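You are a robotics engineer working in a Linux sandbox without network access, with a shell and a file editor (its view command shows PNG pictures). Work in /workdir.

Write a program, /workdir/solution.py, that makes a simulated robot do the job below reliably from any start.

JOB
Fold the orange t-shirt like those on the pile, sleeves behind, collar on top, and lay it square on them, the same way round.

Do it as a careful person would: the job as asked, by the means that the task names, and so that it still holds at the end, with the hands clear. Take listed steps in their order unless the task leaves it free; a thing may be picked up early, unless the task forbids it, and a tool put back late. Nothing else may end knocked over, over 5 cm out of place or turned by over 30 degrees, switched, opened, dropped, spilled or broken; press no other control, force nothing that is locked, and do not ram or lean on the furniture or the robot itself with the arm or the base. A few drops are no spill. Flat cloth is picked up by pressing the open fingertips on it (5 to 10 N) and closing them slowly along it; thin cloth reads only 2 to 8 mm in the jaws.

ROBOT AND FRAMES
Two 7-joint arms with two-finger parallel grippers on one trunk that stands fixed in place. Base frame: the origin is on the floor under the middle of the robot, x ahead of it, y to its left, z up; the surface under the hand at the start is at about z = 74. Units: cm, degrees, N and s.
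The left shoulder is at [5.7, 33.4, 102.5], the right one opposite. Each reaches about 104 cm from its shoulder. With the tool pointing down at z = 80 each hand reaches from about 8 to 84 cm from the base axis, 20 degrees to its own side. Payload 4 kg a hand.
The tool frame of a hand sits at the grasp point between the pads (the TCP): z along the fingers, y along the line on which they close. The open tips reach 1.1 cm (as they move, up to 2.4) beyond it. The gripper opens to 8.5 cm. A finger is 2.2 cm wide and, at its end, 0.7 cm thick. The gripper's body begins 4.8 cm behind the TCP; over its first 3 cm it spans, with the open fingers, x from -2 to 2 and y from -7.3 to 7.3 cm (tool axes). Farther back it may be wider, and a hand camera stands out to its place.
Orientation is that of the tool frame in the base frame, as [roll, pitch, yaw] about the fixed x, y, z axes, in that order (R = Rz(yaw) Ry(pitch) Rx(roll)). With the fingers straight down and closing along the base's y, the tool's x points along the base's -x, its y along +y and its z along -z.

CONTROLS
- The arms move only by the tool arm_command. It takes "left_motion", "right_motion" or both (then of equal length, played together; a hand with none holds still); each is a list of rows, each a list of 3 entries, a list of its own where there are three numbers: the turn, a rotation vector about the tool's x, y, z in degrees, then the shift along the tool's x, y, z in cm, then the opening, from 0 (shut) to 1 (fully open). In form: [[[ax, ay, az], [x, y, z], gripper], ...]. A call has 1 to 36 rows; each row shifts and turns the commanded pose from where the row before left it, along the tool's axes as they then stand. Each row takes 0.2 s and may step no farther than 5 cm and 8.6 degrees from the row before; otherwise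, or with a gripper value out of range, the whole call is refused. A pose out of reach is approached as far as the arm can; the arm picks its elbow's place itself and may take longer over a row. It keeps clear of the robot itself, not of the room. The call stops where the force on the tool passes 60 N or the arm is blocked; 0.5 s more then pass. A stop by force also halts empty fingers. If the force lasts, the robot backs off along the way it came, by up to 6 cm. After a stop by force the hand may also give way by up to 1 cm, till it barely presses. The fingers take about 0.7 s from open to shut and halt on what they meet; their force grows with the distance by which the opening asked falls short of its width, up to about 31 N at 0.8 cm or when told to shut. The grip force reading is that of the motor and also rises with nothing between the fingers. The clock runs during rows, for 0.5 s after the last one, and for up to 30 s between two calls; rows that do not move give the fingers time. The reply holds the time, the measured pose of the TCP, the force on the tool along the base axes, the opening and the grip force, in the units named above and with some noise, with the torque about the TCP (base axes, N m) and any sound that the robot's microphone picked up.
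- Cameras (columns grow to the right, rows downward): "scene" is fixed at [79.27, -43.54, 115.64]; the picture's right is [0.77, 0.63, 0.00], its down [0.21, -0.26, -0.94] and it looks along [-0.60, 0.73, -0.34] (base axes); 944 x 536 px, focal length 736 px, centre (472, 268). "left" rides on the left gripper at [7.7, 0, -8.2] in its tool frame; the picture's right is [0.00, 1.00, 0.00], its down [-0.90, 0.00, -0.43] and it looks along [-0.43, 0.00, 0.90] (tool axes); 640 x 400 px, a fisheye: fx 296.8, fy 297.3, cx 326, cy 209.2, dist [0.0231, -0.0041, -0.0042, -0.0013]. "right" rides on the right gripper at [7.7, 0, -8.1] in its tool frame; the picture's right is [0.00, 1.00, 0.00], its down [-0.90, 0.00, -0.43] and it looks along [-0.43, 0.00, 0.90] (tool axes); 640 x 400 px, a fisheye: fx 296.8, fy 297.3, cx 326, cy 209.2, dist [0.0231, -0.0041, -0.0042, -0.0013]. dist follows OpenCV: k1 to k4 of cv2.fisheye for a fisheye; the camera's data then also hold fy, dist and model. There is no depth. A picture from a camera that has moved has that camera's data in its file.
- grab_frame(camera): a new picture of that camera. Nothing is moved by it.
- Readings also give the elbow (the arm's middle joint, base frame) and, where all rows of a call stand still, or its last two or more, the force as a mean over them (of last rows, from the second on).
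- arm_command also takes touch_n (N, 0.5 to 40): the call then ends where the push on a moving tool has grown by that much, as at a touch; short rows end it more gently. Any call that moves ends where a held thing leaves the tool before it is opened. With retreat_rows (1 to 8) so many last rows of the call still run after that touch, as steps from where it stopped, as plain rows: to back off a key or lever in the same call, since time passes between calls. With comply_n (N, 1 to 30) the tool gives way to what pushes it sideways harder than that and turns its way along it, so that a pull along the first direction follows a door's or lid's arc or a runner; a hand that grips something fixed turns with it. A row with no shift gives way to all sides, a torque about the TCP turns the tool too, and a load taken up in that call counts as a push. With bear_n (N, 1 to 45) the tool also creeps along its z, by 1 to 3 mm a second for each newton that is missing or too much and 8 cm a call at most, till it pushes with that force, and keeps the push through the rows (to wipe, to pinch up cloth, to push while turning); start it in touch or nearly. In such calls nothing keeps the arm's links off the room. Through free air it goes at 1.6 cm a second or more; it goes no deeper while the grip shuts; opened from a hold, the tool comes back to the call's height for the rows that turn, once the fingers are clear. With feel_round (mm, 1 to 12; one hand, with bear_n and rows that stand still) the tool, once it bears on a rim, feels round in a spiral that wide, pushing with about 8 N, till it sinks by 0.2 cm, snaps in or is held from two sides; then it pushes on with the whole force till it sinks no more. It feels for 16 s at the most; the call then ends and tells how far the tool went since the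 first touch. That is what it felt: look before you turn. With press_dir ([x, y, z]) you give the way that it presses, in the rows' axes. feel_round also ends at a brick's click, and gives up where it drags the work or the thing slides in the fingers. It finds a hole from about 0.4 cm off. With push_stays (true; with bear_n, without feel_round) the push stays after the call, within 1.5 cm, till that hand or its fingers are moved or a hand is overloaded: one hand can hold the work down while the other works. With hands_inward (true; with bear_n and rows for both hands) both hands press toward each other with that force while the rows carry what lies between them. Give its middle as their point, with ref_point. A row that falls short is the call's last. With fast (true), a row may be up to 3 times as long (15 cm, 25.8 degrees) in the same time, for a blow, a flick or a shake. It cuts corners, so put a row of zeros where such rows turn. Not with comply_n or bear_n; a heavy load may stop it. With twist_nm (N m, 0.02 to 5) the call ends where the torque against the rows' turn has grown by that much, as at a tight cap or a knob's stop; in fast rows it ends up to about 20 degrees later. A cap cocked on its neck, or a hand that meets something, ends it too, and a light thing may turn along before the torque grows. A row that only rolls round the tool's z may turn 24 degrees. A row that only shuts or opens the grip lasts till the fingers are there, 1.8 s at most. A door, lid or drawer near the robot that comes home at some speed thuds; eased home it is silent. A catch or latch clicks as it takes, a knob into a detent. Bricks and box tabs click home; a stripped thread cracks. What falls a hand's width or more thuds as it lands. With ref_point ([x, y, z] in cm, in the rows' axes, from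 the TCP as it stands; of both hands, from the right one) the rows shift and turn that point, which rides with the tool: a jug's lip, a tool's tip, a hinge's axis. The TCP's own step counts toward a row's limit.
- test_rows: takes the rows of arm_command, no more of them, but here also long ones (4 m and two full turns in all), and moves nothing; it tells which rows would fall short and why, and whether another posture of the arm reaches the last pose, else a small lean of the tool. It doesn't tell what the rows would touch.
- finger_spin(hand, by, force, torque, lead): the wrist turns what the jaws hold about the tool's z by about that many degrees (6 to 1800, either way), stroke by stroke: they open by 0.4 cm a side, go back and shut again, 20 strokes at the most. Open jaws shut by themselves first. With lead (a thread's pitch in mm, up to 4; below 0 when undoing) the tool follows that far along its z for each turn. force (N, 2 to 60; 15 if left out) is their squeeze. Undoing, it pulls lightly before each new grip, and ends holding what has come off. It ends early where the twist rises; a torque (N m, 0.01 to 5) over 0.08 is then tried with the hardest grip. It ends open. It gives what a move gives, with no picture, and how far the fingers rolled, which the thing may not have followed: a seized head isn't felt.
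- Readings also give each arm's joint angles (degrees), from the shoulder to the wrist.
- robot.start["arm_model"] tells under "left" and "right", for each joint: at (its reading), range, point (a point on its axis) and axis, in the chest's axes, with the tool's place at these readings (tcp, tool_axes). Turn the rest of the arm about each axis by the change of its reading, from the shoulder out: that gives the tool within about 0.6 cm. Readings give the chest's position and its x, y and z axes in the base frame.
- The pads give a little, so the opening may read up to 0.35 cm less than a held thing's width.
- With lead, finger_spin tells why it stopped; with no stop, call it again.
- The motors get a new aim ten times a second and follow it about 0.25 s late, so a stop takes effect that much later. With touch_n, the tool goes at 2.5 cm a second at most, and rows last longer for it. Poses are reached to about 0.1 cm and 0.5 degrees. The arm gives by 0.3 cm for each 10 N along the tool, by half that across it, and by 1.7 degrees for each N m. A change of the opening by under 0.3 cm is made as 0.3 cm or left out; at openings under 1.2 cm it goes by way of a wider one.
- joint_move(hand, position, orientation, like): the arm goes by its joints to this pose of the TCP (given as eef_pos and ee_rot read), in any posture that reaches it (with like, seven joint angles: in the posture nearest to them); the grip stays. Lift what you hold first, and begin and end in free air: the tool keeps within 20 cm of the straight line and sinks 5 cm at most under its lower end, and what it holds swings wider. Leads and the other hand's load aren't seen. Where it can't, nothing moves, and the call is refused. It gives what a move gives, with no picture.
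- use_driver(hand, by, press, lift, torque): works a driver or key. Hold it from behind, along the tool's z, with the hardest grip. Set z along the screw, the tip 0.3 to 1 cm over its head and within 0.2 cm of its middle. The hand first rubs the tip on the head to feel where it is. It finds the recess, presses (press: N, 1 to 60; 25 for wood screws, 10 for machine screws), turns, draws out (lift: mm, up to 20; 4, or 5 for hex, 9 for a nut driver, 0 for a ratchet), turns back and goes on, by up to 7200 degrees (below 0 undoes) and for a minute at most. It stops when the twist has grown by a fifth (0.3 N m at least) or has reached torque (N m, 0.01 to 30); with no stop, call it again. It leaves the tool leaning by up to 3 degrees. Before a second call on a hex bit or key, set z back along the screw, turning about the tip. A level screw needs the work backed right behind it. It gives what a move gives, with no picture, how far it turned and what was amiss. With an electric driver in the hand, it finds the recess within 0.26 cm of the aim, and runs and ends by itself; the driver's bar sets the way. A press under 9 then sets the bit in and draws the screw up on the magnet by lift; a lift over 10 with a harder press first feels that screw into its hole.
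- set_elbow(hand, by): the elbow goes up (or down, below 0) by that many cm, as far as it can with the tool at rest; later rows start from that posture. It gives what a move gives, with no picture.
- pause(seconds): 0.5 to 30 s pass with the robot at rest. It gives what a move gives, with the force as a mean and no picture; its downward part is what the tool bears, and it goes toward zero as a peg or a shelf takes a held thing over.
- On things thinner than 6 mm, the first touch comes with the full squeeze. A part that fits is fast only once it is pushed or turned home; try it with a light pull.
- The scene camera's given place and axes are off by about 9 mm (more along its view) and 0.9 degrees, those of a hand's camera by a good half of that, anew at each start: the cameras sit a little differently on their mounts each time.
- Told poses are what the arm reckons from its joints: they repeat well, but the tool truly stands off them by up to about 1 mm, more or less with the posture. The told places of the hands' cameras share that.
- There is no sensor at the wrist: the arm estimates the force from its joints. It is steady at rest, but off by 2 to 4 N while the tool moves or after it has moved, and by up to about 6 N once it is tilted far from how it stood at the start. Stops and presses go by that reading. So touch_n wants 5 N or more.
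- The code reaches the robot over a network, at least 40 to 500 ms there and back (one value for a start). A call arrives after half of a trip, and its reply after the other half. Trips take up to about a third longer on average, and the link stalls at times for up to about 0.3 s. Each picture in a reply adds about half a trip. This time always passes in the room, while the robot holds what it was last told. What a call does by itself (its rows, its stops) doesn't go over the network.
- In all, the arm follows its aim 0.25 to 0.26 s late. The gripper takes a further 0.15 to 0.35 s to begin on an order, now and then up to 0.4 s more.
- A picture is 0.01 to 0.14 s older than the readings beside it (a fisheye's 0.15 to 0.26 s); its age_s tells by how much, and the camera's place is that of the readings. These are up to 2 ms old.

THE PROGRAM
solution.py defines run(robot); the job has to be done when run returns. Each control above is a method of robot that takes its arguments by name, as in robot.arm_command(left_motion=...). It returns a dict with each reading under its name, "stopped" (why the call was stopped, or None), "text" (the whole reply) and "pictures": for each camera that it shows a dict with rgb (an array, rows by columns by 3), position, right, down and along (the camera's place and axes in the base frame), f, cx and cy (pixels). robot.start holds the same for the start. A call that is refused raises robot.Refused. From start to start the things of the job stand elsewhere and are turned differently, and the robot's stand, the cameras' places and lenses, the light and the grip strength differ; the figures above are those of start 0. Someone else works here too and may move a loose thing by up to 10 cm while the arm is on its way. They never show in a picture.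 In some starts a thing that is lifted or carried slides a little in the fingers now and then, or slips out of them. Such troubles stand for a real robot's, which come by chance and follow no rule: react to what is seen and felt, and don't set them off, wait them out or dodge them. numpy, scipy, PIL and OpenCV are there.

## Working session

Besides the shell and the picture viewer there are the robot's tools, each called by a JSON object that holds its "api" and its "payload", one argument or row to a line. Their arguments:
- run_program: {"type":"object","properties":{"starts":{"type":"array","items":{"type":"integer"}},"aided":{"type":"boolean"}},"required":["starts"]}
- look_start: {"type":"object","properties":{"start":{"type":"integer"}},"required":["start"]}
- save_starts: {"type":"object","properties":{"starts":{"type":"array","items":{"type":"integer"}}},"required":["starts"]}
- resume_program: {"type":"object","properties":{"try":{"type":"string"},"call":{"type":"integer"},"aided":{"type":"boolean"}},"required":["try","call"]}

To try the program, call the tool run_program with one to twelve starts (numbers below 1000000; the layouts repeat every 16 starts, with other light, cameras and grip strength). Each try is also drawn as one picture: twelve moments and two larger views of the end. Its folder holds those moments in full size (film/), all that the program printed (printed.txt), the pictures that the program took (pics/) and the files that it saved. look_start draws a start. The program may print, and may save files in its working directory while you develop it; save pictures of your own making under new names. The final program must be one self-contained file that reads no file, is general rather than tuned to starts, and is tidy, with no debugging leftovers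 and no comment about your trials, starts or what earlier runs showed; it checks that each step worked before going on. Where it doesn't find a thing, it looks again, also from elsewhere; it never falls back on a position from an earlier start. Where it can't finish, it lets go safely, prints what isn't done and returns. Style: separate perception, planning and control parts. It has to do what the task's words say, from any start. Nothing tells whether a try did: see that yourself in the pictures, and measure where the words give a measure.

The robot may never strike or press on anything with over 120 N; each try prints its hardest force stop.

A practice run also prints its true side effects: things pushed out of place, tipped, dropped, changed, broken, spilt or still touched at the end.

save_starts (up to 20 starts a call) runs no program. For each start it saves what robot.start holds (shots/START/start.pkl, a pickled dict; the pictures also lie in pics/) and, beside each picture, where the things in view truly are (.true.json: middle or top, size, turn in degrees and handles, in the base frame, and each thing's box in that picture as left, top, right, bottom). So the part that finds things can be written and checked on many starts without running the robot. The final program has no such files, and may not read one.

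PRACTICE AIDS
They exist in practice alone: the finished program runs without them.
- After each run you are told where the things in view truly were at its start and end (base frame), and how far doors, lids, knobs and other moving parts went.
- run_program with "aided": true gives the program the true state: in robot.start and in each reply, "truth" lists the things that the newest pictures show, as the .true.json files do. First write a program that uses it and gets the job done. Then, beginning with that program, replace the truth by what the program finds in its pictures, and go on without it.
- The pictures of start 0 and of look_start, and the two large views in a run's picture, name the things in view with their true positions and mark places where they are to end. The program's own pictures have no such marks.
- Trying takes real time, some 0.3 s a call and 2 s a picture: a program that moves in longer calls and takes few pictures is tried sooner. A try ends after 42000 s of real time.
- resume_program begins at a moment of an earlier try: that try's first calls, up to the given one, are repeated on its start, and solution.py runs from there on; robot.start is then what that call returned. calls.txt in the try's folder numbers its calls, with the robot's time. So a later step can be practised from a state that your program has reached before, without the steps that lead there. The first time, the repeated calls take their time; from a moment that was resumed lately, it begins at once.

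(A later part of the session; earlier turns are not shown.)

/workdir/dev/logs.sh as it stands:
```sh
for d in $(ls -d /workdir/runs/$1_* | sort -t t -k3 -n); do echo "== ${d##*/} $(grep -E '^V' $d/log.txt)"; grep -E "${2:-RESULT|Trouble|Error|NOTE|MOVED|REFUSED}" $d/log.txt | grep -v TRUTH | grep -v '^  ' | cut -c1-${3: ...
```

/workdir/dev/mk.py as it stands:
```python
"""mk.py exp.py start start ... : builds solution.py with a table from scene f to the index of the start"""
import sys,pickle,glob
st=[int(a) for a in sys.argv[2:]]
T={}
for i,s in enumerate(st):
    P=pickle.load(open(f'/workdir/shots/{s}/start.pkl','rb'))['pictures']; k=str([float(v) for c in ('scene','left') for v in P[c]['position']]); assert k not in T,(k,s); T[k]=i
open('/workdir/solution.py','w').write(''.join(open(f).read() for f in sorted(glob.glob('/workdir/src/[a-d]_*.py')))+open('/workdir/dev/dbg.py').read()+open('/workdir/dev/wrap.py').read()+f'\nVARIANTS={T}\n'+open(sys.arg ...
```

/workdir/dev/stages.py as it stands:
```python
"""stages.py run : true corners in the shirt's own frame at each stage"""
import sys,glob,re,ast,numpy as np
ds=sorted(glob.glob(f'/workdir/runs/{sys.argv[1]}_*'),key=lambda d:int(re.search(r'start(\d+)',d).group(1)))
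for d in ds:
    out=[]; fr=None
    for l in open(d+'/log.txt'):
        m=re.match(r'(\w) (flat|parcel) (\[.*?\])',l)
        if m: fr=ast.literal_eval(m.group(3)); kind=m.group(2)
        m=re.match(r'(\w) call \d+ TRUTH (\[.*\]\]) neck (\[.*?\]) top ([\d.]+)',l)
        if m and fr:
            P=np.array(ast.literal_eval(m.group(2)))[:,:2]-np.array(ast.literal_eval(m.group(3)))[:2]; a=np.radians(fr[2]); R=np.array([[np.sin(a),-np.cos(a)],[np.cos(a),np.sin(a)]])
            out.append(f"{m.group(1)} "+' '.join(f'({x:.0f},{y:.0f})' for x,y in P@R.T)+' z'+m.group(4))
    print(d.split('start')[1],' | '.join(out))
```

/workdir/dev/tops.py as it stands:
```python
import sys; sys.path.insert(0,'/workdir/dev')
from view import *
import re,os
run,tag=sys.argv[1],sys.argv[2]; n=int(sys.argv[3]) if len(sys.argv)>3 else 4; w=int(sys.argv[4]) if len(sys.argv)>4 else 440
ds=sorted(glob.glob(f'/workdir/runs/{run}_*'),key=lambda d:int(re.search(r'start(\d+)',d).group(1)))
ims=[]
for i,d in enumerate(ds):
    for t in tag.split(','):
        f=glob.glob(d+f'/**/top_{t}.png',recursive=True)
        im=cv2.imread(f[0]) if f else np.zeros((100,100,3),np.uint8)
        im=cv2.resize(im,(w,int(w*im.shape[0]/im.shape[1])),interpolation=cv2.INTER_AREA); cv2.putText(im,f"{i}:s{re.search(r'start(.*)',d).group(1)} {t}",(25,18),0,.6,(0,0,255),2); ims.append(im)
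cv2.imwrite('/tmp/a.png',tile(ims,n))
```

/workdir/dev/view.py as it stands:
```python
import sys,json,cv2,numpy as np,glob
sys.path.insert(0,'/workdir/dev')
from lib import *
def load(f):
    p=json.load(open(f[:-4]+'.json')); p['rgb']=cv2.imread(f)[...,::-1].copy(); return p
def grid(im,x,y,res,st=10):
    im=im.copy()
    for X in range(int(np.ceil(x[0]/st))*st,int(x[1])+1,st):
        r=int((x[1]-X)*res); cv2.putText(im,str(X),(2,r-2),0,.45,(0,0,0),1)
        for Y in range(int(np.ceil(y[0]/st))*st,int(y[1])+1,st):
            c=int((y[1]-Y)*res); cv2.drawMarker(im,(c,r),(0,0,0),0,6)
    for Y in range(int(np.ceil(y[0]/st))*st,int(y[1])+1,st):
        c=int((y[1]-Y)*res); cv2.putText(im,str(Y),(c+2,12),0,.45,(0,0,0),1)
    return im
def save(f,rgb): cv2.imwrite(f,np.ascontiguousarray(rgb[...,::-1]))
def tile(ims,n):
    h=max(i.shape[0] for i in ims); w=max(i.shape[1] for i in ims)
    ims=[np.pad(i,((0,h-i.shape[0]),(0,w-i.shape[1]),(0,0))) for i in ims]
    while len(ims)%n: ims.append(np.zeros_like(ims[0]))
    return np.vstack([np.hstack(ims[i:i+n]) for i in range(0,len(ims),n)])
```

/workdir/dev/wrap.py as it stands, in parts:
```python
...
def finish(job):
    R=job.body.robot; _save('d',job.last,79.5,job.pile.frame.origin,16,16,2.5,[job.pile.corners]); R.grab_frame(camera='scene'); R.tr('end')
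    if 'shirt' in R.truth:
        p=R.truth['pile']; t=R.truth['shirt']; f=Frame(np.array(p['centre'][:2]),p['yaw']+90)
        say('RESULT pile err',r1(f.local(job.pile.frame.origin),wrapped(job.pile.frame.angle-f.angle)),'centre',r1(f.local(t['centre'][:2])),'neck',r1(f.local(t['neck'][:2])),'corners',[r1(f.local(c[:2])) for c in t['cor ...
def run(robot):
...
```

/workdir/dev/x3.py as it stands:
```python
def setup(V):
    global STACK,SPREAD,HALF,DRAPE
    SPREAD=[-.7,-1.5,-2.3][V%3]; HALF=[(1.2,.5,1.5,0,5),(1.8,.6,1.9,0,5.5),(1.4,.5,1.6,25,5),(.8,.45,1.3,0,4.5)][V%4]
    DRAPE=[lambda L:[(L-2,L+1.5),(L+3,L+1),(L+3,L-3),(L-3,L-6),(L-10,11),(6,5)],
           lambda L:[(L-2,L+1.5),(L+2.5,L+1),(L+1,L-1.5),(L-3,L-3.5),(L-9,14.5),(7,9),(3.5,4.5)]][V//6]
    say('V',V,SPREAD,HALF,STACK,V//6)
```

```bash
cd /workdir && grep -n "HALF\|STACK" src/c_plan.py | head; sed -i 's/\[(a,43.3-b) for a,b in top\]+\[(-9.6,22),(9.6,22)\]/top+[(-9.6,21.6),(9.6,21.6)]/' dev/fake2.py && python3 dev/fake2.py 0 1 2 3 4 5 6 7 8 9 10 11 12 14 15 2>&1 | cut -c1-200; python3 dev/mk.py dev/x3.py 0 1 2 3 4 5 6 7 8 9 10 11
```

```text
122:        inset, opening, aside, skew, end = HALF
146:        inset, opening, last = STACK
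163:HALF = (1.2, 0.5, 1.6, 0, 5.0)
164:STACK = (1.2, 0.5, 2.2)
0 place [ 46.8 -21. ] pile [70.8, -4.6, 77.1] 11.0
   t 91.2 calls 52
1 place [ 47.5 -22. ] pile [72.0, -5.2, 77.1] -16.0
   t 92.2 calls 52
2 place [ 47. -22.] pile [71.8, -11.9, 77.1] 19.0
   t 90.4 calls 52
3 place [ 46.5 -22. ] pile [71.8, -7.1, 77.1] 25.0
   t 90.6 calls 52
4 place [ 49.2 -22. ] pile [74.1, -11.5, 77.1] -5.0
   t 92.2 calls 52
5 place [ 44.2 -16. ] pile [71.0, -0.3, 77.1] 22.0
   t 91.6 calls 52
6 place [ 43.8 -22. ] pile [68.3, -21.0, 77.1] 16.0
   t 91.4 calls 52
7 place [ 44.2 -22. ] pile [68.6, -14.3, 77.1] -3.0
   t 92.0 calls 52
8 place [ 44.2 -22. ] pile [68.3, -3.5, 77.1] 3.0
   t 92.0 calls 52
9 place [ 42.4 -22. ] pile [67.2, -12.7, 77.1] 19.0
   t 90.4 calls 52
10 place [ 49.2 -16. ] pile [74.1, 6.1, 77.1] -14.0
   t 93.0 calls 52
11 place [ 52.3 -22. ] pile [76.0, -12.4, 77.1] 9.0
   t 91.0 calls 52
12 place [ 44.2 -16. ] pile [68.6, -2.1, 77.1] 2.0
   t 92.2 calls 52
14 place [ 47.2 -22. ] pile [72.4, -7.5, 77.1] -24.0
   t 92.0 calls 52
15 place [ 49.2 -21. ] pile [74.6, -7.6, 77.1] -6.0
   t 92.2 calls 52
```

{"api": "run_program", "payload": {
  "starts": [0,1,2,3,4,5,6,7,8,9,10,11],
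  "aided": true
}}

```text
start 0: the program ran to its end; ended at 175 s after 77 calls; force stops 0; side effects: none; picture: runs/014_start0/film.png
truly, at the start (base frame, cm): orange t-shirt middle [39.6, 1.7, 74.9], its own corners (two of the hem, then the upper outer ends) [[42.4, 3.5, 74.8], [49.3, 11.9, 75.5], [49.6, -20.0, 74.1], [49.1, 9.2, 74.8]], the middle of its top edge [51.7, 5.7, 74.2], 46% lying open; o letter block middle [45.8, -33.0, 77.1], turned -109.0 degrees; w letter block middle [38.0, -33.0, 77.1], turned -88.0 degrees; h letter block middle [53.6, -33.0, 77.1], turned -99.0 degrees; r letter block middle [45.8, -40.5, 77.1], turned 83.0 degrees; p letter block middle [38.0, -40.5, 77.1], turned -75.0 degrees; e letter block middle [53.6, -40.5, 77.1], turned -95.0 degrees; folded orange t-shirt middle [70.8, -4.6, 77.1], turned -79.0 degrees; folded orange t-shirt middle [71.8, -3.4, 75.0], turned -81.0 degrees
truly, at the end (base frame, cm): orange t-shirt middle [68.7, -5.1, 79.6], its own corners (two of the hem, then the upper outer ends) [[75.9, 1.3, 79.1], [78.5, -9.3, 78.8], [72.8, -1.7, 80.3], [67.6, -5.0, 79.1]], the middle of its top edge [79.8, -1.4, 78.6], 28% lying open; h letter block middle [53.6, -33.0, 77.1], turned -99.0 degrees; folded orange t-shirt middle [69.9, -4.8, 77.1], turned -78.0 degrees; o letter block middle [45.8, -33.0, 77.1], turned -109.0 degrees; folded orange t-shirt middle [70.9, -3.6, 75.0], turned -81.0 degrees; e letter block middle [53.6, -40.5, 77.1], turned -95.0 degrees; w letter block middle [38.0, -33.0, 77.1], turned -88.0 degrees; r letter block middle [45.8, -40.5, 77.1], turned 83.0 degrees; p letter block middle [38.0, -40.5, 77.1], turned -75.0 degrees; e letter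 block middle [53.6, -48.0, 77.1], turned -83.0 degrees; stepped sign base middle [64.0, -48.0, 78.1], turned -90.0 degrees; r letter block middle [45.8, -48.0, 77.1], turned -82.0 degrees; e letter block middle [38.0, -48.0, 77.1], turned 95.0 degrees

start 1: the program ran to its end; ended at 168 s after 77 calls; force stops 0; side effects: none; picture: runs/014_start1/film.png
truly, at the start (base frame, cm): orange t-shirt middle [39.8, -3.9, 74.9], its own corners (two of the hem, then the upper outer ends) [[42.8, -2.6, 74.8], [51.2, 4.5, 75.5], [45.8, -27.0, 74.1], [50.5, 1.9, 74.8]], the middle of its top edge [52.5, -2.0, 74.2], 46% lying open; o letter block middle [45.8, -38.0, 77.1], turned -109.0 degrees; h letter block middle [53.6, -38.0, 77.1], turned -99.0 degrees; w letter block middle [38.0, -38.0, 77.1], turned -88.0 degrees; r letter block middle [45.8, -45.5, 77.1], turned 83.0 degrees; e letter block middle [53.6, -45.5, 77.1], turned -95.0 degrees; p letter block middle [38.0, -45.5, 77.1], turned -75.0 degrees; r letter block middle [45.8, -53.0, 77.1], turned -82.0 degrees; e letter block middle [53.6, -53.0, 77.1], turned -83.0 degrees; e letter block middle [38.0, -53.0, 77.1], turned 95.0 degrees; folded orange t-shirt middle [72.0, -5.2, 77.1], turned -106.0 degrees; stepped sign base middle [64.0, -53.0, 78.1], turned -90.0 degrees; folded orange t-shirt middle [73.0, -5.2, 75.0], turned -109.0 degrees; t letter block middle [53.6, -60.5, 77.1], turned -92.0 degrees
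truly, at the end (base frame, cm): orange t-shirt middle [70.3, -5.0, 79.6], its own corners (two of the hem, then the upper outer ends) [[80.3, -4.9, 79.0], [77.7, -13.3, 79.5], [76.1, -5.3, 79.9], [73.2, -4.5, 79.0]], the middle of its top edge [80.6, -7.4, 79.6], 25% lying open; folded orange t-shirt middle [71.8, -5.1, 77.1], turned -106.0 degrees; h letter block middle [53.6, -38.0, 77.1], turned -99.0 degrees; folded orange t-shirt middle [72.7, -5.1, 75.0], turned -108.0 degrees; o letter block middle [45.8, -38.0, 77.1], turned -109.0 degrees; e letter block middle [53.6, -45.5, 77.1], turned -95.0 degrees; w letter block middle [38.0, -38.0, 77.1], turned -88.0 degrees; r letter block middle [45.8, -45.5, 77.1], turned 83.0 degrees; p letter block middle [38.0, -45.5, 77.1], turned -75.0 degrees; e letter block middle [53.6, -53.0, 77.1], turned -83.0 degrees; stepped sign base middle [64.0, -53.0, 78.1], turned -90.0 degrees

start 2: the program ran to its end; ended at 184 s after 77 calls; force stops 0; side effects: none; picture: runs/014_start2/film.png
truly, at the start (base frame, cm): orange t-shirt middle [38.0, -4.5, 74.9], its own corners (two of the hem, then the upper outer ends) [[40.8, -2.9, 74.8], [48.5, 4.9, 75.6], [46.0, -27.0, 74.1], [48.1, 2.2, 74.8]], the middle of its top edge [50.4, -1.4, 74.2], 46% lying open; h letter block middle [53.6, -38.0, 77.1], turned -99.0 degrees; o letter block middle [45.8, -38.0, 77.1], turned -109.0 degrees; w letter block middle [38.0, -38.0, 77.1], turned -88.0 degrees; e letter block middle [53.6, -45.5, 77.1], turned -95.0 degrees; r letter block middle [45.8, -45.5, 77.1], turned 83.0 degrees; folded orange t-shirt middle [71.8, -11.9, 77.1], turned -71.0 degrees; p letter block middle [38.0, -45.5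, 77.1], turned -75.0 degrees; folded orange t-shirt middle [72.6, -11.0, 75.0], turned -73.0 degrees; r letter block middle [45.8, -53.0, 77.1], turned -82.0 degrees; e letter block middle [53.6, -53.0, 77.1], turned -83.0 degrees; e letter block middle [38.0, -53.0, 77.1], turned 96.0 degrees; yellow bar towel middle [70.6, 50.1, 74.4], its own corners [[65.9, 68.7, 74.1], [73.0, 55.1, 74.3], [72.6, 42.0, 74.3], [65.7, 62.0, 74.2]], 44% lying open
truly, at the end (base frame, cm): orange t-shirt middle [69.3, -12.8, 79.5], its own corners (two of the hem, then the upper outer ends) [[76.4, -2.5, 79.4], [79.3, -14.7, 79.2], [74.1, -9.6, 80.1], [71.1, -11.8, 78.6]], the middle of its top edge [78.0, -9.0, 80.6], 28% lying open; h letter block middle [53.6, -38.0, 77.1], turned -99.0 degrees; o letter block middle [45.8, -38.0, 77.1], turned -109.0 degrees; folded orange t-shirt middle [70.9, -12.3, 77.1], turned -71.0 degrees; e letter block middle [53.6, -45.5, 77.1], turned -95.0 degrees; folded orange t-shirt middle [71.8, -11.3, 75.0], turned -73.0 degrees; w letter block middle [38.0, -38.0, 77.1], turned -88.0 degrees; r letter block middle [45.8, -45.5, 77.1], turned 83.0 degrees; p letter block middle [38.0, -45.5, 77.1], turned -75.0 degrees; e letter block middle [53.6, -53.0, 77.1], turned -83.0 degrees; stepped sign base middle [64.0, -53.0, 78.1], turned -90.0 degrees; r letter block middle [45.8, -53.0, 77.1], turned -82.0 degrees; e letter block middle [38.0, -53.0, 77.1], turned 96.0 degrees; t letter block middle [53.6, -60.5, 77.1], turned -92.0 degrees

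start 3: the program ran to its end; ended at 150 s after 77 calls; force stops 0; side effects: none; picture: runs/014_start3/film.png
truly, at the start (base frame, cm): orange t-shirt middle [42.1, 5.6, 74.9], its own corners (two of the hem, then the upper outer ends) [[44.9, 7.2, 74.8], [52.7, 14.9, 75.6], [50.1, -16.9, 74.1], [52.2, 12.3, 74.8]], the middle of its top edge [54.5, 8.6, 74.2], 46% lying open; yellow bar towel middle [70.6, 50.0, 74.4], its own corners [[65.9, 68.7, 74.1], [73.0, 55.0, 74.3], [72.6, 41.9, 74.3], [65.7, 62.0, 74.2]], 44% lying open; o letter block middle [45.8, -38.0, 77.1], turned -109.0 degrees; w letter block middle [38.0, -38.0, 77.1], turned -88.0 degrees; h letter block middle [53.6, -38.0, 77.1], turned -99.0 degrees; p letter block middle [38.0, -45.5, 77.1], turned -75.0 degrees; r letter block middle [45.8, -45.5, 77.1], turned 83.0 degrees; e letter block middle [53.6, -45.5, 77.1], turned -95.0 degrees; folded orange t-shirt middle [71.8, -7.1, 77.1], turned -65.0 degrees
truly, at the end (base frame, cm): orange t-shirt middle [69.3, -8.1, 79.4], its own corners (two of the hem, then the upper outer ends) [[75.0, 0.9, 78.7], [79.9, -8.4, 78.9], [72.9, -3.7, 80.3], [73.2, -6.5, 78.6]], the middle of its top edge [79.0, -2.7, 78.3], 29% lying open; h letter block middle [53.6, -38.0, 77.1], turned -99.0 degrees; folded orange t-shirt middle [70.9, -7.5, 77.1], turned -64.0 degrees; folded orange t-shirt middle [71.6, -6.9, 75.0], turned -67.0 degrees; o letter block middle [45.8, -38.0, 77.1], turned -109.0 degrees; e letter block middle [53.6, -45.5, 77.1], turned -95.0 degrees; w letter block middle [38.0, -38.0, 77.1], turned -88.0 degrees; r letter block middle [45.8, -45.5, 77.1], turned 83.0 degrees; p letter block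 middle [38.0, -45.5, 77.1], turned -75.0 degrees; e letter block middle [53.6, -53.0, 77.1], turned -83.0 degrees; stepped sign base middle [64.0, -53.0, 78.1], turned -90.0 degrees; r letter block middle [45.8, -53.0, 77.1], turned -82.0 degrees

start 4: the program ran to its end; ended at 176 s after 79 calls; force stops 0; side effects: none; picture: runs/014_start4/film.png
truly, at the start (base frame, cm): orange t-shirt middle [39.0, -11.9, 74.9], its own corners (two of the hem, then the upper outer ends) [[41.7, -10.1, 74.8], [48.9, -1.9, 75.5], [48.4, -33.8, 74.1], [48.6, -4.6, 74.8]], the middle of its top edge [51.1, -8.1, 74.2], 46% lying open; o letter block middle [45.8, -48.0, 77.1], turned -109.0 degrees; h letter block middle [53.6, -48.0, 77.1], turned -99.0 degrees; w letter block middle [38.0, -48.0, 77.1], turned -88.0 degrees; folded orange t-shirt middle [74.1, -11.5, 77.1], turned -95.0 degrees; folded orange t-shirt middle [75.1, -11.6, 75.0], turned -98.0 degrees; r letter block middle [45.8, -55.5, 77.1], turned 83.0 degrees; e letter block middle [53.6, -55.5, 77.1], turned -95.0 degrees; p letter block middle [38.0, -55.5, 77.1], turned -75.0 degrees; yellow bar towel middle [70.6, 40.1, 74.4], its own corners [[65.9, 58.7, 74.1], [73.0, 45.1, 74.3], [72.6, 32.0, 74.3], [65.7, 52.0, 74.2]], 44% lying open; r letter block middle [45.8, -63.0, 77.1], turned -82.0 degrees
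truly, at the end (base frame, cm): orange t-shirt middle [48.3, -1.3, 74.7], its own corners (two of the hem, then the upper outer ends) [[45.1, 20.4, 75.2], [51.2, 20.8, 75.3], [45.0, -13.8, 74.6], [51.8, -10.5, 76.6]], the middle of its top edge [48.2, -20.3, 74.2], 54% lying open; yellow bar towel middle [70.6, 40.1, 74.4], its own corners [[65.9, 58.7, 74.1], [73.0, 45.1, 74.3], [72.6, 32.0, 74.3], [65.7, 52.0, 74.2]], 44% lying open; folded orange t-shirt middle [74.1, -11.5, 77.1], turned -95.0 degrees; folded orange t-shirt middle [75.1, -11.6, 75.0], turned -98.0 degrees

start 5: the program ran to its end; ended at 163 s after 77 calls; force stops 0; side effects: none; picture: runs/014_start5/film.png
truly, at the start (base frame, cm): orange t-shirt middle [33.8, 8.5, 74.9], its own corners (two of the hem, then the upper outer ends) [[36.5, 10.2, 74.9], [43.7, 18.5, 75.5], [43.2, -13.4, 74.1], [43.4, 15.8, 74.8]], the middle of its top edge [46.0, 12.3, 74.2], 46% lying open; folded orange t-shirt middle [71.0, -0.3, 77.1], turned -68.0 degrees; h letter block middle [48.6, -28.0, 77.1], turned -99.0 degrees; folded orange t-shirt middle [71.8, 0.5, 75.0], turned -71.0 degrees; o letter block middle [40.8, -28.0, 77.1], turned -109.0 degrees; e letter block middle [48.6, -35.5, 77.1], turned -95.0 degrees; w letter block middle [33.0, -28.0, 77.1], turned -88.0 degrees; r letter block middle [40.8, -35.5, 77.1], turned 83.0 degrees; yellow bar towel middle [65.6, 60.0, 74.4], its own corners [[60.9, 78.7, 74.1], [68.0, 65.0, 74.3], [67.6, 51.9, 74.3], [60.7, 72.0, 74.2]], 44% lying open; p letter block middle [33.0, -35.5, 77.1], turned -75.0 degrees; e letter block middle [48.6, -43.0, 77.1], turned -83.0 degrees; stepped sign base middle [59.0, -43.0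, 78.1], turned -90.0 degrees; r letter block middle [40.8, -43.0, 77.1], turned -82.0 degrees
truly, at the end (base frame, cm): orange t-shirt middle [69.5, -0.7, 79.4], its own corners (two of the hem, then the upper outer ends) [[75.8, 7.6, 78.9], [79.7, -3.2, 80.2], [75.2, 1.1, 79.5], [73.0, -2.0, 79.4]], the middle of its top edge [79.4, 3.5, 78.3], 29% lying open; h letter block middle [48.6, -28.0, 77.1], turned -99.0 degrees; folded orange t-shirt middle [70.4, -0.6, 77.1], turned -69.0 degrees; o letter block middle [40.8, -28.0, 77.1], turned -109.0 degrees; folded orange t-shirt middle [71.2, 0.2, 75.0], turned -71.0 degrees; e letter block middle [48.6, -35.5, 77.1], turned -95.0 degrees; r letter block middle [40.8, -35.5, 77.1], turned 83.0 degrees; w letter block middle [33.0, -28.0, 77.1], turned -88.0 degrees; stepped sign base middle [59.0, -43.0, 78.1], turned -90.0 degrees; e letter block middle [48.6, -43.0, 77.1], turned -83.0 degrees; p letter block middle [33.0, -35.5, 77.1], turned -75.0 degrees; r letter block middle [40.8, -43.0, 77.1], turned -82.0 degrees; leaflet middle [80.9, -43.0, 87.3], turned -90.0 degrees

start 6: the program ran to its end; ended at 186 s after 79 calls; force stops 0; side effects: none; picture: runs/014_start6/film.png
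truly, at the start (base frame, cm): orange t-shirt middle [35.7, -12.6, 74.9], its own corners (two of the hem, then the upper outer ends) [[38.5, -10.8, 74.8], [45.6, -2.5, 75.5], [45.4, -34.4, 74.1], [45.3, -5.2, 74.8]], the middle of its top edge [47.8, -8.7, 74.2], 46% lying open; h letter block middle [48.6, -48.0, 77.1], turned -99.0 degrees; o letter block middle [40.8, -48.0, 77.1], turned -109.0 degrees; e letter block middle [48.6, -55.5, 77.1], turned -95.0 degrees; r letter block middle [40.8, -55.5, 77.1], turned 83.0 degrees; w letter block middle [33.0, -48.0, 77.1], turned -88.0 degrees; p letter block middle [33.0, -55.5, 77.1], turned -75.0 degrees; e letter block middle [48.6, -63.0, 77.1], turned -83.0 degrees; r letter block middle [40.8, -63.0, 77.1], turned -82.0 degrees; stepped sign base middle [59.0, -63.0, 78.1], turned -90.0 degrees; e letter block middle [33.0, -63.0, 77.1], turned 96.0 degrees; t letter block middle [48.6, -70.5, 77.1], turned -92.0 degrees; folded orange t-shirt middle [68.3, -21.0, 77.1], turned -74.0 degrees; folded orange t-shirt middle [69.2, -19.8, 75.0], turned -76.0 degrees; leaflet middle [80.9, -63.0, 87.3], turned -90.0 degrees
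truly, at the end (base frame, cm): orange t-shirt middle [42.8, -2.2, 74.7], its own corners (two of the hem, then the upper outer ends) [[41.8, 19.3, 75.1], [46.8, 20.2, 75.9], [38.9, -14.3, 74.5], [46.2, -12.9, 76.6]], the middle of its top edge [42.0, -21.4, 74.2], 53% lying open; yellow bar towel middle [65.6, 40.1, 74.4], its own corners [[60.9, 58.7, 74.1], [68.0, 45.1, 74.3], [67.6, 32.0, 74.3], [60.7, 52.0, 74.2]], 44% lying open; folded orange t-shirt middle [68.3, -21.0, 77.1], turned -74.0 degrees; folded orange t-shirt middle [69.2, -19.8, 75.0], turned -76.0 degrees

start 7: the program ran to its end; ended at 182 s after 79 calls; force stops 0; side effects: none; picture: runs/014_start7/film.png
truly, at the start (base frame, cm): orange t-shirt middle [36.0, -6.8, 74.9], its own corners (two of the hem, then the upper outer ends) [[39.0, -5.4, 74.8], [47.0, 2.0, 75.5], [43.0, -29.7, 74.1], [46.4, -0.6, 74.8]], the middle of its top edge [48.5, -4.4, 74.2], 46% lying open; h letter block middle [48.6, -43.0, 77.1], turned -99.0 degrees; o letter block middle [40.8, -43.0, 77.1], turned -109.0 degrees; w letter block middle [33.0, -43.0, 77.1], turned -88.0 degrees; e letter block middle [48.6, -50.5, 77.1], turned -95.0 degrees; r letter block middle [40.8, -50.5, 77.1], turned 83.0 degrees; folded orange t-shirt middle [68.6, -14.3, 77.1], turned -93.0 degrees; p letter block middle [33.0, -50.5, 77.1], turned -75.0 degrees; folded orange t-shirt middle [69.6, -14.3, 75.0], turned -96.0 degrees; e letter block middle [48.6, -58.0, 77.1], turned -83.0 degrees; r letter block middle [40.8, -58.0, 77.1], turned -82.0 degrees; stepped sign base middle [59.0, -58.0, 78.1], turned -90.0 degrees; e letter block middle [33.0, -58.0, 77.1], turned 96.0 degrees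; yellow bar towel middle [65.6, 45.1, 74.4], its own corners [[60.9, 63.7, 74.1], [68.0, 50.1, 74.3], [67.6, 37.0, 74.3], [60.7, 57.0, 74.2]], 44% lying open
truly, at the end (base frame, cm): orange t-shirt middle [44.5, -1.7, 75.0], its own corners (two of the hem, then the upper outer ends) [[45.2, 19.6, 75.8], [46.9, 20.5, 75.6], [40.4, -13.8, 75.9], [49.8, -12.9, 75.8]], the middle of its top edge [44.5, -15.3, 74.2], 43% lying open; yellow bar towel middle [65.6, 45.1, 74.4], its own corners [[60.9, 63.7, 74.1], [68.0, 50.1, 74.3], [67.6, 37.0, 74.3], [60.7, 57.0, 74.2]], 44% lying open; folded orange t-shirt middle [68.6, -14.3, 77.1], turned -93.0 degrees; folded orange t-shirt middle [69.6, -14.3, 75.0], turned -96.0 degrees

start 8: the program ran to its end; ended at 158 s after 77 calls; force stops 0; side effects: none; picture: runs/014_start8/film.png
truly, at the start (base frame, cm): orange t-shirt middle [34.2, 5.9, 74.9], its own corners (two of the hem, then the upper outer ends) [[37.1, 7.5, 74.8], [44.7, 15.3, 75.5], [42.4, -16.5, 74.1], [44.3, 12.7, 74.8]], the middle of its top edge [46.6, 9.0, 74.2], 46% lying open; h letter block middle [48.6, -38.0, 77.1], turned -99.0 degrees; o letter block middle [40.8, -38.0, 77.1], turned -109.0 degrees; e letter block middle [48.6, -45.5, 77.1], turned -95.0 degrees; w letter block middle [33.0, -38.0, 77.1], turned -88.0 degrees; r letter block middle [40.8, -45.5, 77.1], turned 83.0 degrees; folded orange t-shirt middle [68.3, -3.5, 77.1], turned -87.0 degrees; p letter block middle [33.0, -45.5, 77.1], turned -75.0 degrees; folded orange t-shirt middle [69.4, -2.9, 75.0], turned -89.0 degrees; e letter block middle [48.6, -53.0, 77.1], turned -83.0 degrees; r letter block middle [40.8, -53.0, 77.1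], turned -82.0 degrees; stepped sign base middle [59.0, -53.0, 78.1], turned -90.0 degrees; yellow bar towel middle [65.6, 50.1, 74.4], its own corners [[60.9, 68.7, 74.1], [68.0, 55.1, 74.3], [67.6, 42.0, 74.3], [60.7, 62.0, 74.2]], 44% lying open; e letter block middle [33.0, -53.0, 77.1], turned 96.0 degrees
truly, at the end (base frame, cm): orange t-shirt middle [66.5, -3.1, 79.5], its own corners (two of the hem, then the upper outer ends) [[74.2, 1.6, 79.0], [75.3, -8.0, 78.9], [73.4, -1.0, 79.2], [67.6, -5.9, 78.9]], the middle of its top edge [77.3, -1.7, 78.3], 26% lying open; folded orange t-shirt middle [68.2, -3.5, 77.1], turned -87.0 degrees; folded orange t-shirt middle [69.4, -2.9, 75.0], turned -89.0 degrees; h letter block middle [48.6, -38.0, 77.1], turned -99.0 degrees; o letter block middle [40.8, -38.0, 77.1], turned -109.0 degrees; e letter block middle [48.6, -45.5, 77.1], turned -95.0 degrees; w letter block middle [33.0, -38.0, 77.1], turned -88.0 degrees; r letter block middle [40.8, -45.5, 77.1], turned 83.0 degrees; p letter block middle [33.0, -45.5, 77.1], turned -75.0 degrees

start 9: the program ran to its end; ended at 154 s after 70 calls; force stops 0; side effects: shop tee is still touched; picture: runs/014_start9/film.png
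truly, at the start (base frame, cm): orange t-shirt middle [34.5, 4.4, 74.9], its own corners (two of the hem, then the upper outer ends) [[37.2, 6.2, 74.8], [44.1, 14.7, 75.5], [44.7, -17.3, 74.1], [43.9, 12.0, 74.8]], the middle of its top edge [46.6, 8.5, 74.2], 46% lying open; o letter block middle [40.8, -38.0, 77.1], turned -109.0 degrees; h letter block middle [48.6, -38.0, 77.1], turned -99.0 degrees; w letter block middle [33.0, -38.0, 77.1], turned -88.0 degrees; folded orange t-shirt middle [67.2, -12.7, 77.1], turned -71.0 degrees; folded orange t-shirt middle [68.1, -11.7, 75.0], turned -74.0 degrees; r letter block middle [40.8, -45.5, 77.1], turned 83.0 degrees; e letter block middle [48.6, -45.5, 77.1], turned -95.0 degrees; p letter block middle [33.0, -45.5, 77.1], turned -75.0 degrees
truly, at the end (base frame, cm): orange t-shirt middle [43.3, -11.6, 90.6], its own corners (two of the hem, then the upper outer ends) [[38.9, -12.6, 80.0], [47.7, -12.5, 80.9], [40.0, -10.0, 86.7], [46.1, -13.0, 87.5]], the middle of its top edge [44.6, -9.9, 79.4], 9% lying open; folded orange t-shirt middle [67.2, -12.7, 77.1], turned -71.0 degrees; folded orange t-shirt middle [68.1, -11.7, 75.0], turned -74.0 degrees; w letter block middle [33.0, -38.0, 77.1], turned -88.0 degrees; o letter block middle [40.8, -38.0, 77.1], turned -109.0 degrees; h letter block middle [48.6, -38.0, 77.1], turned -99.0 degrees; p letter block middle [33.0, -45.5, 77.1], turned -75.0 degrees; r letter block middle [40.8, -45.5, 77.1], turned 83.0 degrees; e letter block middle [48.6, -45.5, 77.1], turned -95.0 degrees

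start 10: the program ran to its end; ended at 188 s after 77 calls; force stops 0; side effects: none; picture: runs/014_start10/film.png
truly, at the start (base frame, cm): orange t-shirt middle [38.0, 7.5, 74.9], its own corners (two of the hem, then the upper outer ends) [[40.8, 9.1, 74.8], [48.2, 17.2, 75.5], [46.8, -14.7, 74.1], [47.9, 14.5, 74.8]], the middle of its top edge [50.3, 10.9, 74.2], 46% lying open; h letter block middle [53.6, -28.0, 77.1], turned -99.0 degrees; o letter block middle [45.8, -28.0, 77.1], turned -109.0 degrees; w letter block middle [38.0, -28.0, 77.1], turned -88.0 degrees; e letter block middle [53.6, -35.5, 77.1], turned -95.0 degrees; folded orange t-shirt middle [74.1, 6.1, 77.1], turned -104.0 degrees; r letter block middle [45.8, -35.5, 77.1], turned 83.0 degrees; folded orange t-shirt middle [75.1, 6.1, 75.0], turned -106.0 degrees; p letter block middle [38.0, -35.5, 77.1], turned -75.0 degrees; yellow bar towel middle [70.6, 60.0, 74.4], its own corners [[65.9, 78.7, 74.1], [73.0, 65.0, 74.3], [72.6, 51.9, 74.3], [65.7, 72.0, 74.2]], 44% lying open; e letter block middle [53.6, -43.0, 77.1], turned -83.0 degrees; r letter block middle [45.8, -43.0, 77.1], turned -82.0 degrees; stepped sign base middle [64.0, -43.0, 78.1], turned -90.0 degrees; e letter block middle [38.0, -43.0, 77.1], turned 95.0 degrees
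truly, at the end (base frame, cm): orange t-shirt middle [72.3, 6.7, 79.5], its own corners (two of the hem, then the upper outer ends) [[82.5, 13.7, 78.3], [77.6, -0.5, 78.9], [77.5, 9.7, 79.8], [76.7, 1.6, 79.4]], the middle of its top edge [84.0, 3.7, 78.3], 30% lying open; folded orange t-shirt middle [74.1, 6.1, 77.1], turned -104.0 degrees; h letter block middle [53.6, -28.0, 77.1], turned -99.0 degrees; folded orange t-shirt middle [75.1, 6.1, 75.0], turned -106.0 degrees; o letter block middle [45.8, -28.0, 77.1], turned -109.0 degrees; e letter block middle [53.6, -35.5, 77.1], turned -95.0 degrees; w letter block middle [38.0, -28.0, 77.1], turned -88.0 degrees; r letter block middle [45.8, -35.5, 77.1], turned 83.0 degrees; p letter block middle [38.0, -35.5, 77.1], turned -75.0 degrees

start 11: the program ran to its end; ended at 151 s after 80 calls; force stops 0; side effects: shop tee is still touched; picture: runs/014_start11/film.png
truly, at the start (base frame, cm): orange t-shirt middle [43.4, -9.7, 74.9], its own corners (two of the hem, then the upper outer ends) [[46.3, -8.2, 74.8], [54.1, -0.6, 75.5], [51.0, -32.4, 74.1], [53.6, -3.3, 74.8]], the middle of its top edge [55.8, -7.0, 74.2], 46% lying open; w letter block middle [43.0, -48.0, 77.1], turned -88.0 degrees; o letter block middle [50.8, -48.0, 77.1], turned -109.0 degrees; h letter block middle [58.6, -48.0, 77.1], turned -99.0 degrees; p letter block middle [43.0, -55.5, 77.1], turned -75.0 degrees; folded orange t-shirt middle [76.0, -12.4, 77.1], turned -81.0 degrees; r letter block middle [50.8, -55.5, 77.1], turned 83.0 degrees; folded orange t-shirt middle [77.1, -11.3, 75.0], turned -83.0 degrees; e letter block middle [58.6, -55.5, 77.1], turned -95.0 degrees
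truly, at the end (base frame, cm): orange t-shirt middle [52.2, -4.8, 81.7], its own corners (two of the hem, then the upper outer ends) [[49.0, -8.6, 75.3], [56.4, -8.8, 74.6], [50.1, -5.4, 74.8], [54.1, -5.1, 78.2]], the middle of its top edge [52.4, -10.8, 74.2], 13% lying open; folded orange t-shirt middle [76.0, -12.4, 77.1], turned -81.0 degrees; folded orange t-shirt middle [77.1, -11.3, 75.0], turned -83.0 degrees
```

```bash
cd /workdir && bash dev/logs.sh 014 'RESULT|Trouble|Error|MOVED|NOTE|pinch call [4-9]|^[ab] flat|parcel' 300 | sed "s/{'left'.*//; s/RESULT pile err/R/"; python3 dev/stages.py 014; python3 dev/tops.py 014 a,b,c,d 8 240
```

```text
== 014_start0 V 0 -0.7 (1.2, 0.5, 1.5, 0, 5) (1.2, 0.5, 2.2) 0
a flat [44.9, -18.1, 84.1] len,rough [40.2, 0.3] sides [-16.0, 8.6, -17.0, 8.6] hem [2.2] area 1060
b flat [45.3, -18.1, 86.7] len,rough [40.4, 1.0] sides [-9.7, 8.6, -8.4, 8.6] hem [0.6] area 733
pinch call 51 [(0.4, 5.4), (0.19, 4.5)] 
c parcel [45.6, -7.7, -88.6, 18.7, 22.0] area 378
pinch call 69 [(0.68, 9.1), (0.68, 7.6)] 
R [-0.2, 0.7, -0.3] centre [0.0, -1.2] neck [-1.3, 10.4] corners [[-8.1, -10.7], [9.1, -10.3], [9.7, 9.6], [-8.2, 7.3]] own [[-4.7, 7.1, 79.1], [6.2, 7.5, 78.8], [-2.4, 3.5, 80.3], [-0.3, -2.3, 79.1]] top 82.9 t 173.4
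== 014_start1 V 1 -1.5 (1.8, 0.6, 1.9, 0, 5.5) (1.2, 0.5, 2.2) 0
a flat [45.1, -17.6, 82.5] len,rough [38.9, 0.5] sides [-15.5, 8.4, -17.9, 8.4] hem [2.6] area 1041
b flat [45.7, -17.9, 85.7] len,rough [39.3, 1.0] sides [-9.7, 8.3, -8.8, 8.3] hem [0.3] area 711
pinch call 51 [(0.53, 4.7), (0.36, 4.3)] 
c parcel [45.5, -6.8, -92.9, 18.7, 20.4] area 359
pinch call 69 [(0.68, 10.1), (0.71, 10.0)] 
R [-0.1, 0.1, 0.3] centre [0.3, -1.5] neck [-0.2, 9.1] corners [[8.6, -11.1], [10.3, 6.0], [-9.2, 6.8], [-8.5, -10.3]] own [[-2.5, 8.1, 79.0], [6.3, 7.9, 79.5], [-1.0, 4.2, 79.9], [-1.0, 1.2, 79.0]] top 83.1 t 166.9
== 014_start2 V 2 -2.3 (1.4, 0.5, 1.6, 25, 5) (1.2, 0.5, 2.2) 0
a flat [46.0, -18.8, 86.8] len,rough [40.3, 0.2] sides [-16.2, 9.0, -16.8, 9.0] hem [0.9] area 1076
b flat [45.7, -18.6, 88.4] len,rough [40.3, 0.9] sides [-9.3, 9.1, -8.6, 9.1] hem [-0.2] area 741
pinch call 51 [(0.33, 3.5), (0.28, 5.9)] 
c parcel [45.1, -8.2, -88.1, 20.0, 21.2] area 386
pinch call 69 [(0.6, 7.5), (0.6, 8.0)] 
R [-0.2, 0.8, 0.5] centre [-0.0, -1.7] neck [-0.8, 7.8] corners [[-8.7, -10.8], [8.5, -11.3], [10.0, 8.6], [-11.4, 6.7]] own [[-7.5, 8.4, 79.4], [5.0, 7.2, 79.2], [-1.5, 3.9, 80.1], [-0.4, 0.4, 78.6]] top 82.7 t 182.6
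== 014_start3 V 3 -0.7 (0.8, 0.45, 1.3, 0, 4.5) (1.2, 0.5, 2.2) 0
a flat [44.5, -21.1, 87.0] len,rough [42.4, 0.3] sides [-15.0, 10.0, -15.4, 10.0] hem [1.0] area 1148
b flat [43.9, -20.7, 88.3] len,rough [42.3, 0.3] sides [-8.7, 10.4, -8.1, 10.4] hem [0.5] area 808
pinch call 51 [(0.31, 5.4), (0.25, 3.6)] 
c parcel [45.4, -10.5, -89.5, 19.7, 21.5] area 401
pinch call 69 [(0.71, 9.4), (0.59, 9.3)] 
R [-0.0, 0.8, -0.4] centre [-0.2, -1.7] neck [-0.8, 9.4] corners [[-9.3, -10.7], [9.1, -10.9], [10.0, 8.5], [-10.5, 8.3]] own [[-5.8, 7.4, 78.7], [4.8, 7.7, 78.9], [-2.5, 3.5, 80.3], [0.1, 2.5, 78.6]] top 81.3 t 149.7
== 014_start4 V 4 -1.5 (1.2, 0.5, 1.5, 0, 5) (1.2, 0.5, 2.2) 0
a flat [48.6, -20.1, 89.3] len,rough [41.0, 0.5] sides [-15.3, 9.9, -15.8, 9.9] hem [1.0] area 1133
b flat [48.4, -20.2, 89.5] len,rough [41.4, 0.9] sides [-9.5, 9.4, -10.2, 9.4] hem [2.6] area 807
MOVED
MOVED
MOVED
MOVED
<run_path>.Trouble: the fingers get no hold of the cloth
== 014_start5 V 5 -2.3 (1.8, 0.6, 1.9, 0, 5.5) (1.2, 0.5, 2.2) 0
a flat [43.7, -11.4, 87.4] len,rough [39.0, 0.5] sides [-16.2, 9.0, -16.1, 9.0] hem [1.2] area 1062
b flat [44.2, -11.8, 91.3] len,rough [39.8, 0.8] sides [-10.6, 9.7, -7.2, 9.7] hem [-1.5] area 759
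pinch call 51 [(0.67, 6.1), (0.31, 4.4)] 
c parcel [44.3, -0.7, -85.9, 19.9, 20.3] area 385
pinch call 69 [(0.81, 11.4), (0.59, 7.1)] 
R [-0.2, 0.6, 1.2] centre [-0.2, -0.9] neck [-0.6, 9.9] corners [[-9.5, -10.3], [9.1, -10.1], [8.7, 8.2], [-10.1, 8.0]] own [[-5.7, 8.0, 78.9], [5.8, 7.8, 80.2], [0.1, 5.1, 79.5], [2.2, 1.9, 79.4]] top 82.1 t 162.3
== 014_start6 V 6 -0.7 (1.4, 0.5, 1.6, 25, 5) (1.2, 0.5, 2.2) 1
a flat [43.0, -20.6, 87.4] len,rough [41.3, 0.9] sides [-15.0, 9.1, -17.2, 9.1] hem [3.6] area 1119
b flat [42.2, -20.9, 88.4] len,rough [41.7, 0.7] sides [-9.7, 9.3, -9.0, 9.3] hem [2.7] area 793
MOVED
MOVED
MOVED
MOVED
<run_path>.Trouble: the fingers get no hold of the cloth
== 014_start7 V 7 -1.5 (0.8, 0.45, 1.3, 0, 4.5) (1.2, 0.5, 2.2) 1
a flat [45.5, -16.9, 87.9] len,rough [37.6, 0.4] sides [-17.0, 7.3, -19.0, 7.3] hem [2.8] area 1031
b flat [45.5, -17.1, 89.7] len,rough [38.1, 0.9] sides [-9.9, 7.5, -8.6, 7.5] hem [1.5] area 665
MOVED
MOVED
MOVED
MOVED
<run_path>.Trouble: the fingers get no hold of the cloth
== 014_start8 V 8 -2.3 (1.2, 0.5, 1.5, 0, 5) (1.2, 0.5, 2.2) 1
a flat [44.0, -17.5, 88.2] len,rough [38.8, 0.6] sides [-15.9, 8.7, -17.1, 8.7] hem [1.1] area 1051
b flat [44.0, -17.5, 90.5] len,rough [38.9, 0.4] sides [-9.7, 9.1, -8.5, 9.1] hem [-0.9] area 728
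pinch call 51 [(0.31, 5.9), (0.24, 4.0)] 
c parcel [43.0, -6.7, -83.2, 19.2, 20.0] area 368
pinch call 69 [(0.67, 9.2), (0.53, 7.4)] 
R [-0.2, -0.1, 0.6] centre [-0.5, -1.7] neck [-1.3, 9.2] corners [[-8.5, -11.7], [8.6, -10.5], [8.5, 7.0], [-9.9, 7.1]] own [[-4.8, 6.3, 79.0], [4.9, 6.9, 78.9], [-2.2, 5.3, 79.2], [2.4, -0.7, 78.9]] top 83.3 t 157.1
== 014_start9 V 9 -0.7 (1.8, 0.6, 1.9, 0, 5.5) (1.2, 0.5, 2.2) 1
a flat [42.2, -20.2, 89.1] len,rough [41.1, 0.6] sides [-14.9, 9.3, -16.5, 9.3] hem [2.4] area 1103
b flat [42.0, -20.1, 90.5] len,rough [41.1, 0.4] sides [-9.1, 9.5, -9.0, 9.5] hem [2.2] area 777
pinch call 51 [(0.43, 4.0), (0.4, 3.7)] 
c parcel [42.2, -9.6, -81.2, 19.3, 20.9] area 384
pinch call 69 [(0.68, 9.4), (0.61, 10.8)] 
NOTE 70 arm_command 153.8 None ['left hand out of reach, approached as far as the arm can: row 11 (row 11: the arm would meet the other arm; short by 2.2 cm and 0.0 degrees)']
<run_path>.Trouble: the hands fell short of their way
== 014_start10 V 10 -1.5 (1.4, 0.5, 1.6, 25, 5) (1.2, 0.5, 2.2) 1
a flat [49.0, -14.7, 88.4] len,rough [41.8, 0.9] sides [-16.1, 8.8, -16.1, 8.8] hem [1.3] area 1134
b flat [47.8, -14.4, 88.9] len,rough [41.8, 0.3] sides [-9.4, 9.2, -8.8, 9.2] hem [1.1] area 777
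pinch call 51 [(0.31, 4.0), (0.17, 3.7)] 
c parcel [48.0, -3.8, -86.8, 19.8, 22.3] area 408
pinch call 69 [(0.59, 7.7), (0.67, 6.4)] 
R [-0.1, -0.1, 0.7] centre [-0.1, -1.9] neck [-0.1, 10.2] corners [[9.3, -11.3], [9.5, 7.6], [-9.8, 9.3], [-8.6, -11.2]] own [[-9.4, 6.3, 78.3], [5.6, 5.0, 78.9], [-4.3, 2.4, 79.8], [3.7, 3.6, 79.4]] top 81.8 t 186.5
== 014_start11 V 11 -2.3 (0.8, 0.45, 1.3, 0, 4.5) (1.2, 0.5, 2.2) 1
a flat [51.6, -17.8, 86.8] len,rough [39.0, 1.7] sides [-15.8, 8.8, -17.3, 8.8] hem [2.8] area 1071
b flat [51.9, -17.4, 88.7] len,rough [38.9, 1.5] sides [-8.8, 8.5, -9.2, 8.5] hem [1.4] area 704
MOVED
pinch call 61 [(0.3, 5.9), (0.18, 4.6)] 
e parcel [52.0, -7.1, -82.1, 19.1, 20.0] area 369
pinch call 79 [(0.67, 8.8), (0.63, 8.9)] 
NOTE 80 arm_command 151.4 None ['left hand out of reach, approached as far as the arm can: row 7 (row 7: the arm would meet the other arm; short by 1.5 cm and 0.0 degrees)']
<run_path>.Trouble: the hands fell short of their way
0 a (-16,39) (3,39) (-3,6) (-23,5) z77.2 | b (0,39) (3,39) (-3,6) (1,11) z78.3 | c (0,-1) (-3,-1) (2,-8) (-2,-13) z78.3
1 a (-16,39) (3,40) (-1,5) (-23,6) z79.5 | b (1,39) (4,40) (-1,5) (0,10) z79.3 | c (-1,0) (-4,1) (1,-5) (-1,-9) z78.6
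2 a (-16,39) (3,38) (-3,4) (-25,5) z76.7 | b (-1,38) (4,38) (-3,4) (-0,10) z79.0 | c (3,2) (-3,3) (3,-4) (0,-8) z78.4
3 a (-15,42) (4,42) (-3,7) (-24,9) z76.6 | b (-2,41) (4,42) (-3,7) (-2,9) z77.5 | c (3,0) (-3,1) (3,-7) (2,-9) z77.9
4 a (-16,41) (4,41) (-3,7) (-25,9) z77.2 | b (-3,41) (3,41) (-3,6) (4,10) z77.4 | c (-3,41) (3,41) (-3,7) (4,10) z77.4 | e (-3,41) (3,41) (-3,7) (4,10) z77.4 | f (-3,41) (3,41) (-3,7) (4,10) z77.4
5 a (-16,39) (3,39) (-2,5) (-23,9) z78.6 | b (-1,39) (4,40) (-0,5) (3,8) z78.3 | c (3,1) (-4,0) (0,-5) (-2,-9) z78.6
6 a (-16,41) (3,41) (-3,7) (-24,7) z77.8 | b (-1,41) (4,42) (-3,7) (4,9) z77.7 | c (-1,41) (4,42) (-3,7) (4,9) z77.7 | e (-1,41) (4,42) (-3,7) (4,9) z77.7 | f (-1,41) (4,42) (-3,7) (4,9) z77.7
7 a (-16,35) (2,36) (-4,1) (-24,2) z77.6 | b (1,35) (2,36) (-4,1) (5,2) z78.8 | c (1,35) (2,36) (-4,1) (5,2) z78.8 | e (1,35) (2,36) (-4,1) (5,2) z78.8 | f (1,35) (2,36) (-4,1) (5,2) z78.8
8 a (-16,40) (3,40) (-2,5) (-23,11) z77.7 | b (-0,39) (4,40) (-2,5) (4,11) z77.7 | c (1,-0) (-3,-0) (2,-5) (-4,-11) z78.7
9 a (-16,41) (3,41) (-4,7) (-24,7) z76.8 | b (-2,40) (3,41) (-4,7) (2,9) z78.0 | c (4,0) (-2,1) (3,-7) (-3,-8) z78.7
10 a (-16,41) (2,41) (-4,7) (-25,8) z77.1 | b (-3,41) (2,41) (-4,7) (5,9) z77.2 | c (5,-1) (-2,-2) (4,-7) (-5,-8) z78.6
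11 a (-16,39) (2,39) (-3,5) (-25,8) z77.3 | b (-1,38) (3,39) (-3,5) (1,7) z78.5 | c (-1,38) (3,39) (-2,5) (1,7) z78.5 | e (3,-2) (-5,-2) (2,-5) (-2,-7) z79.0
```

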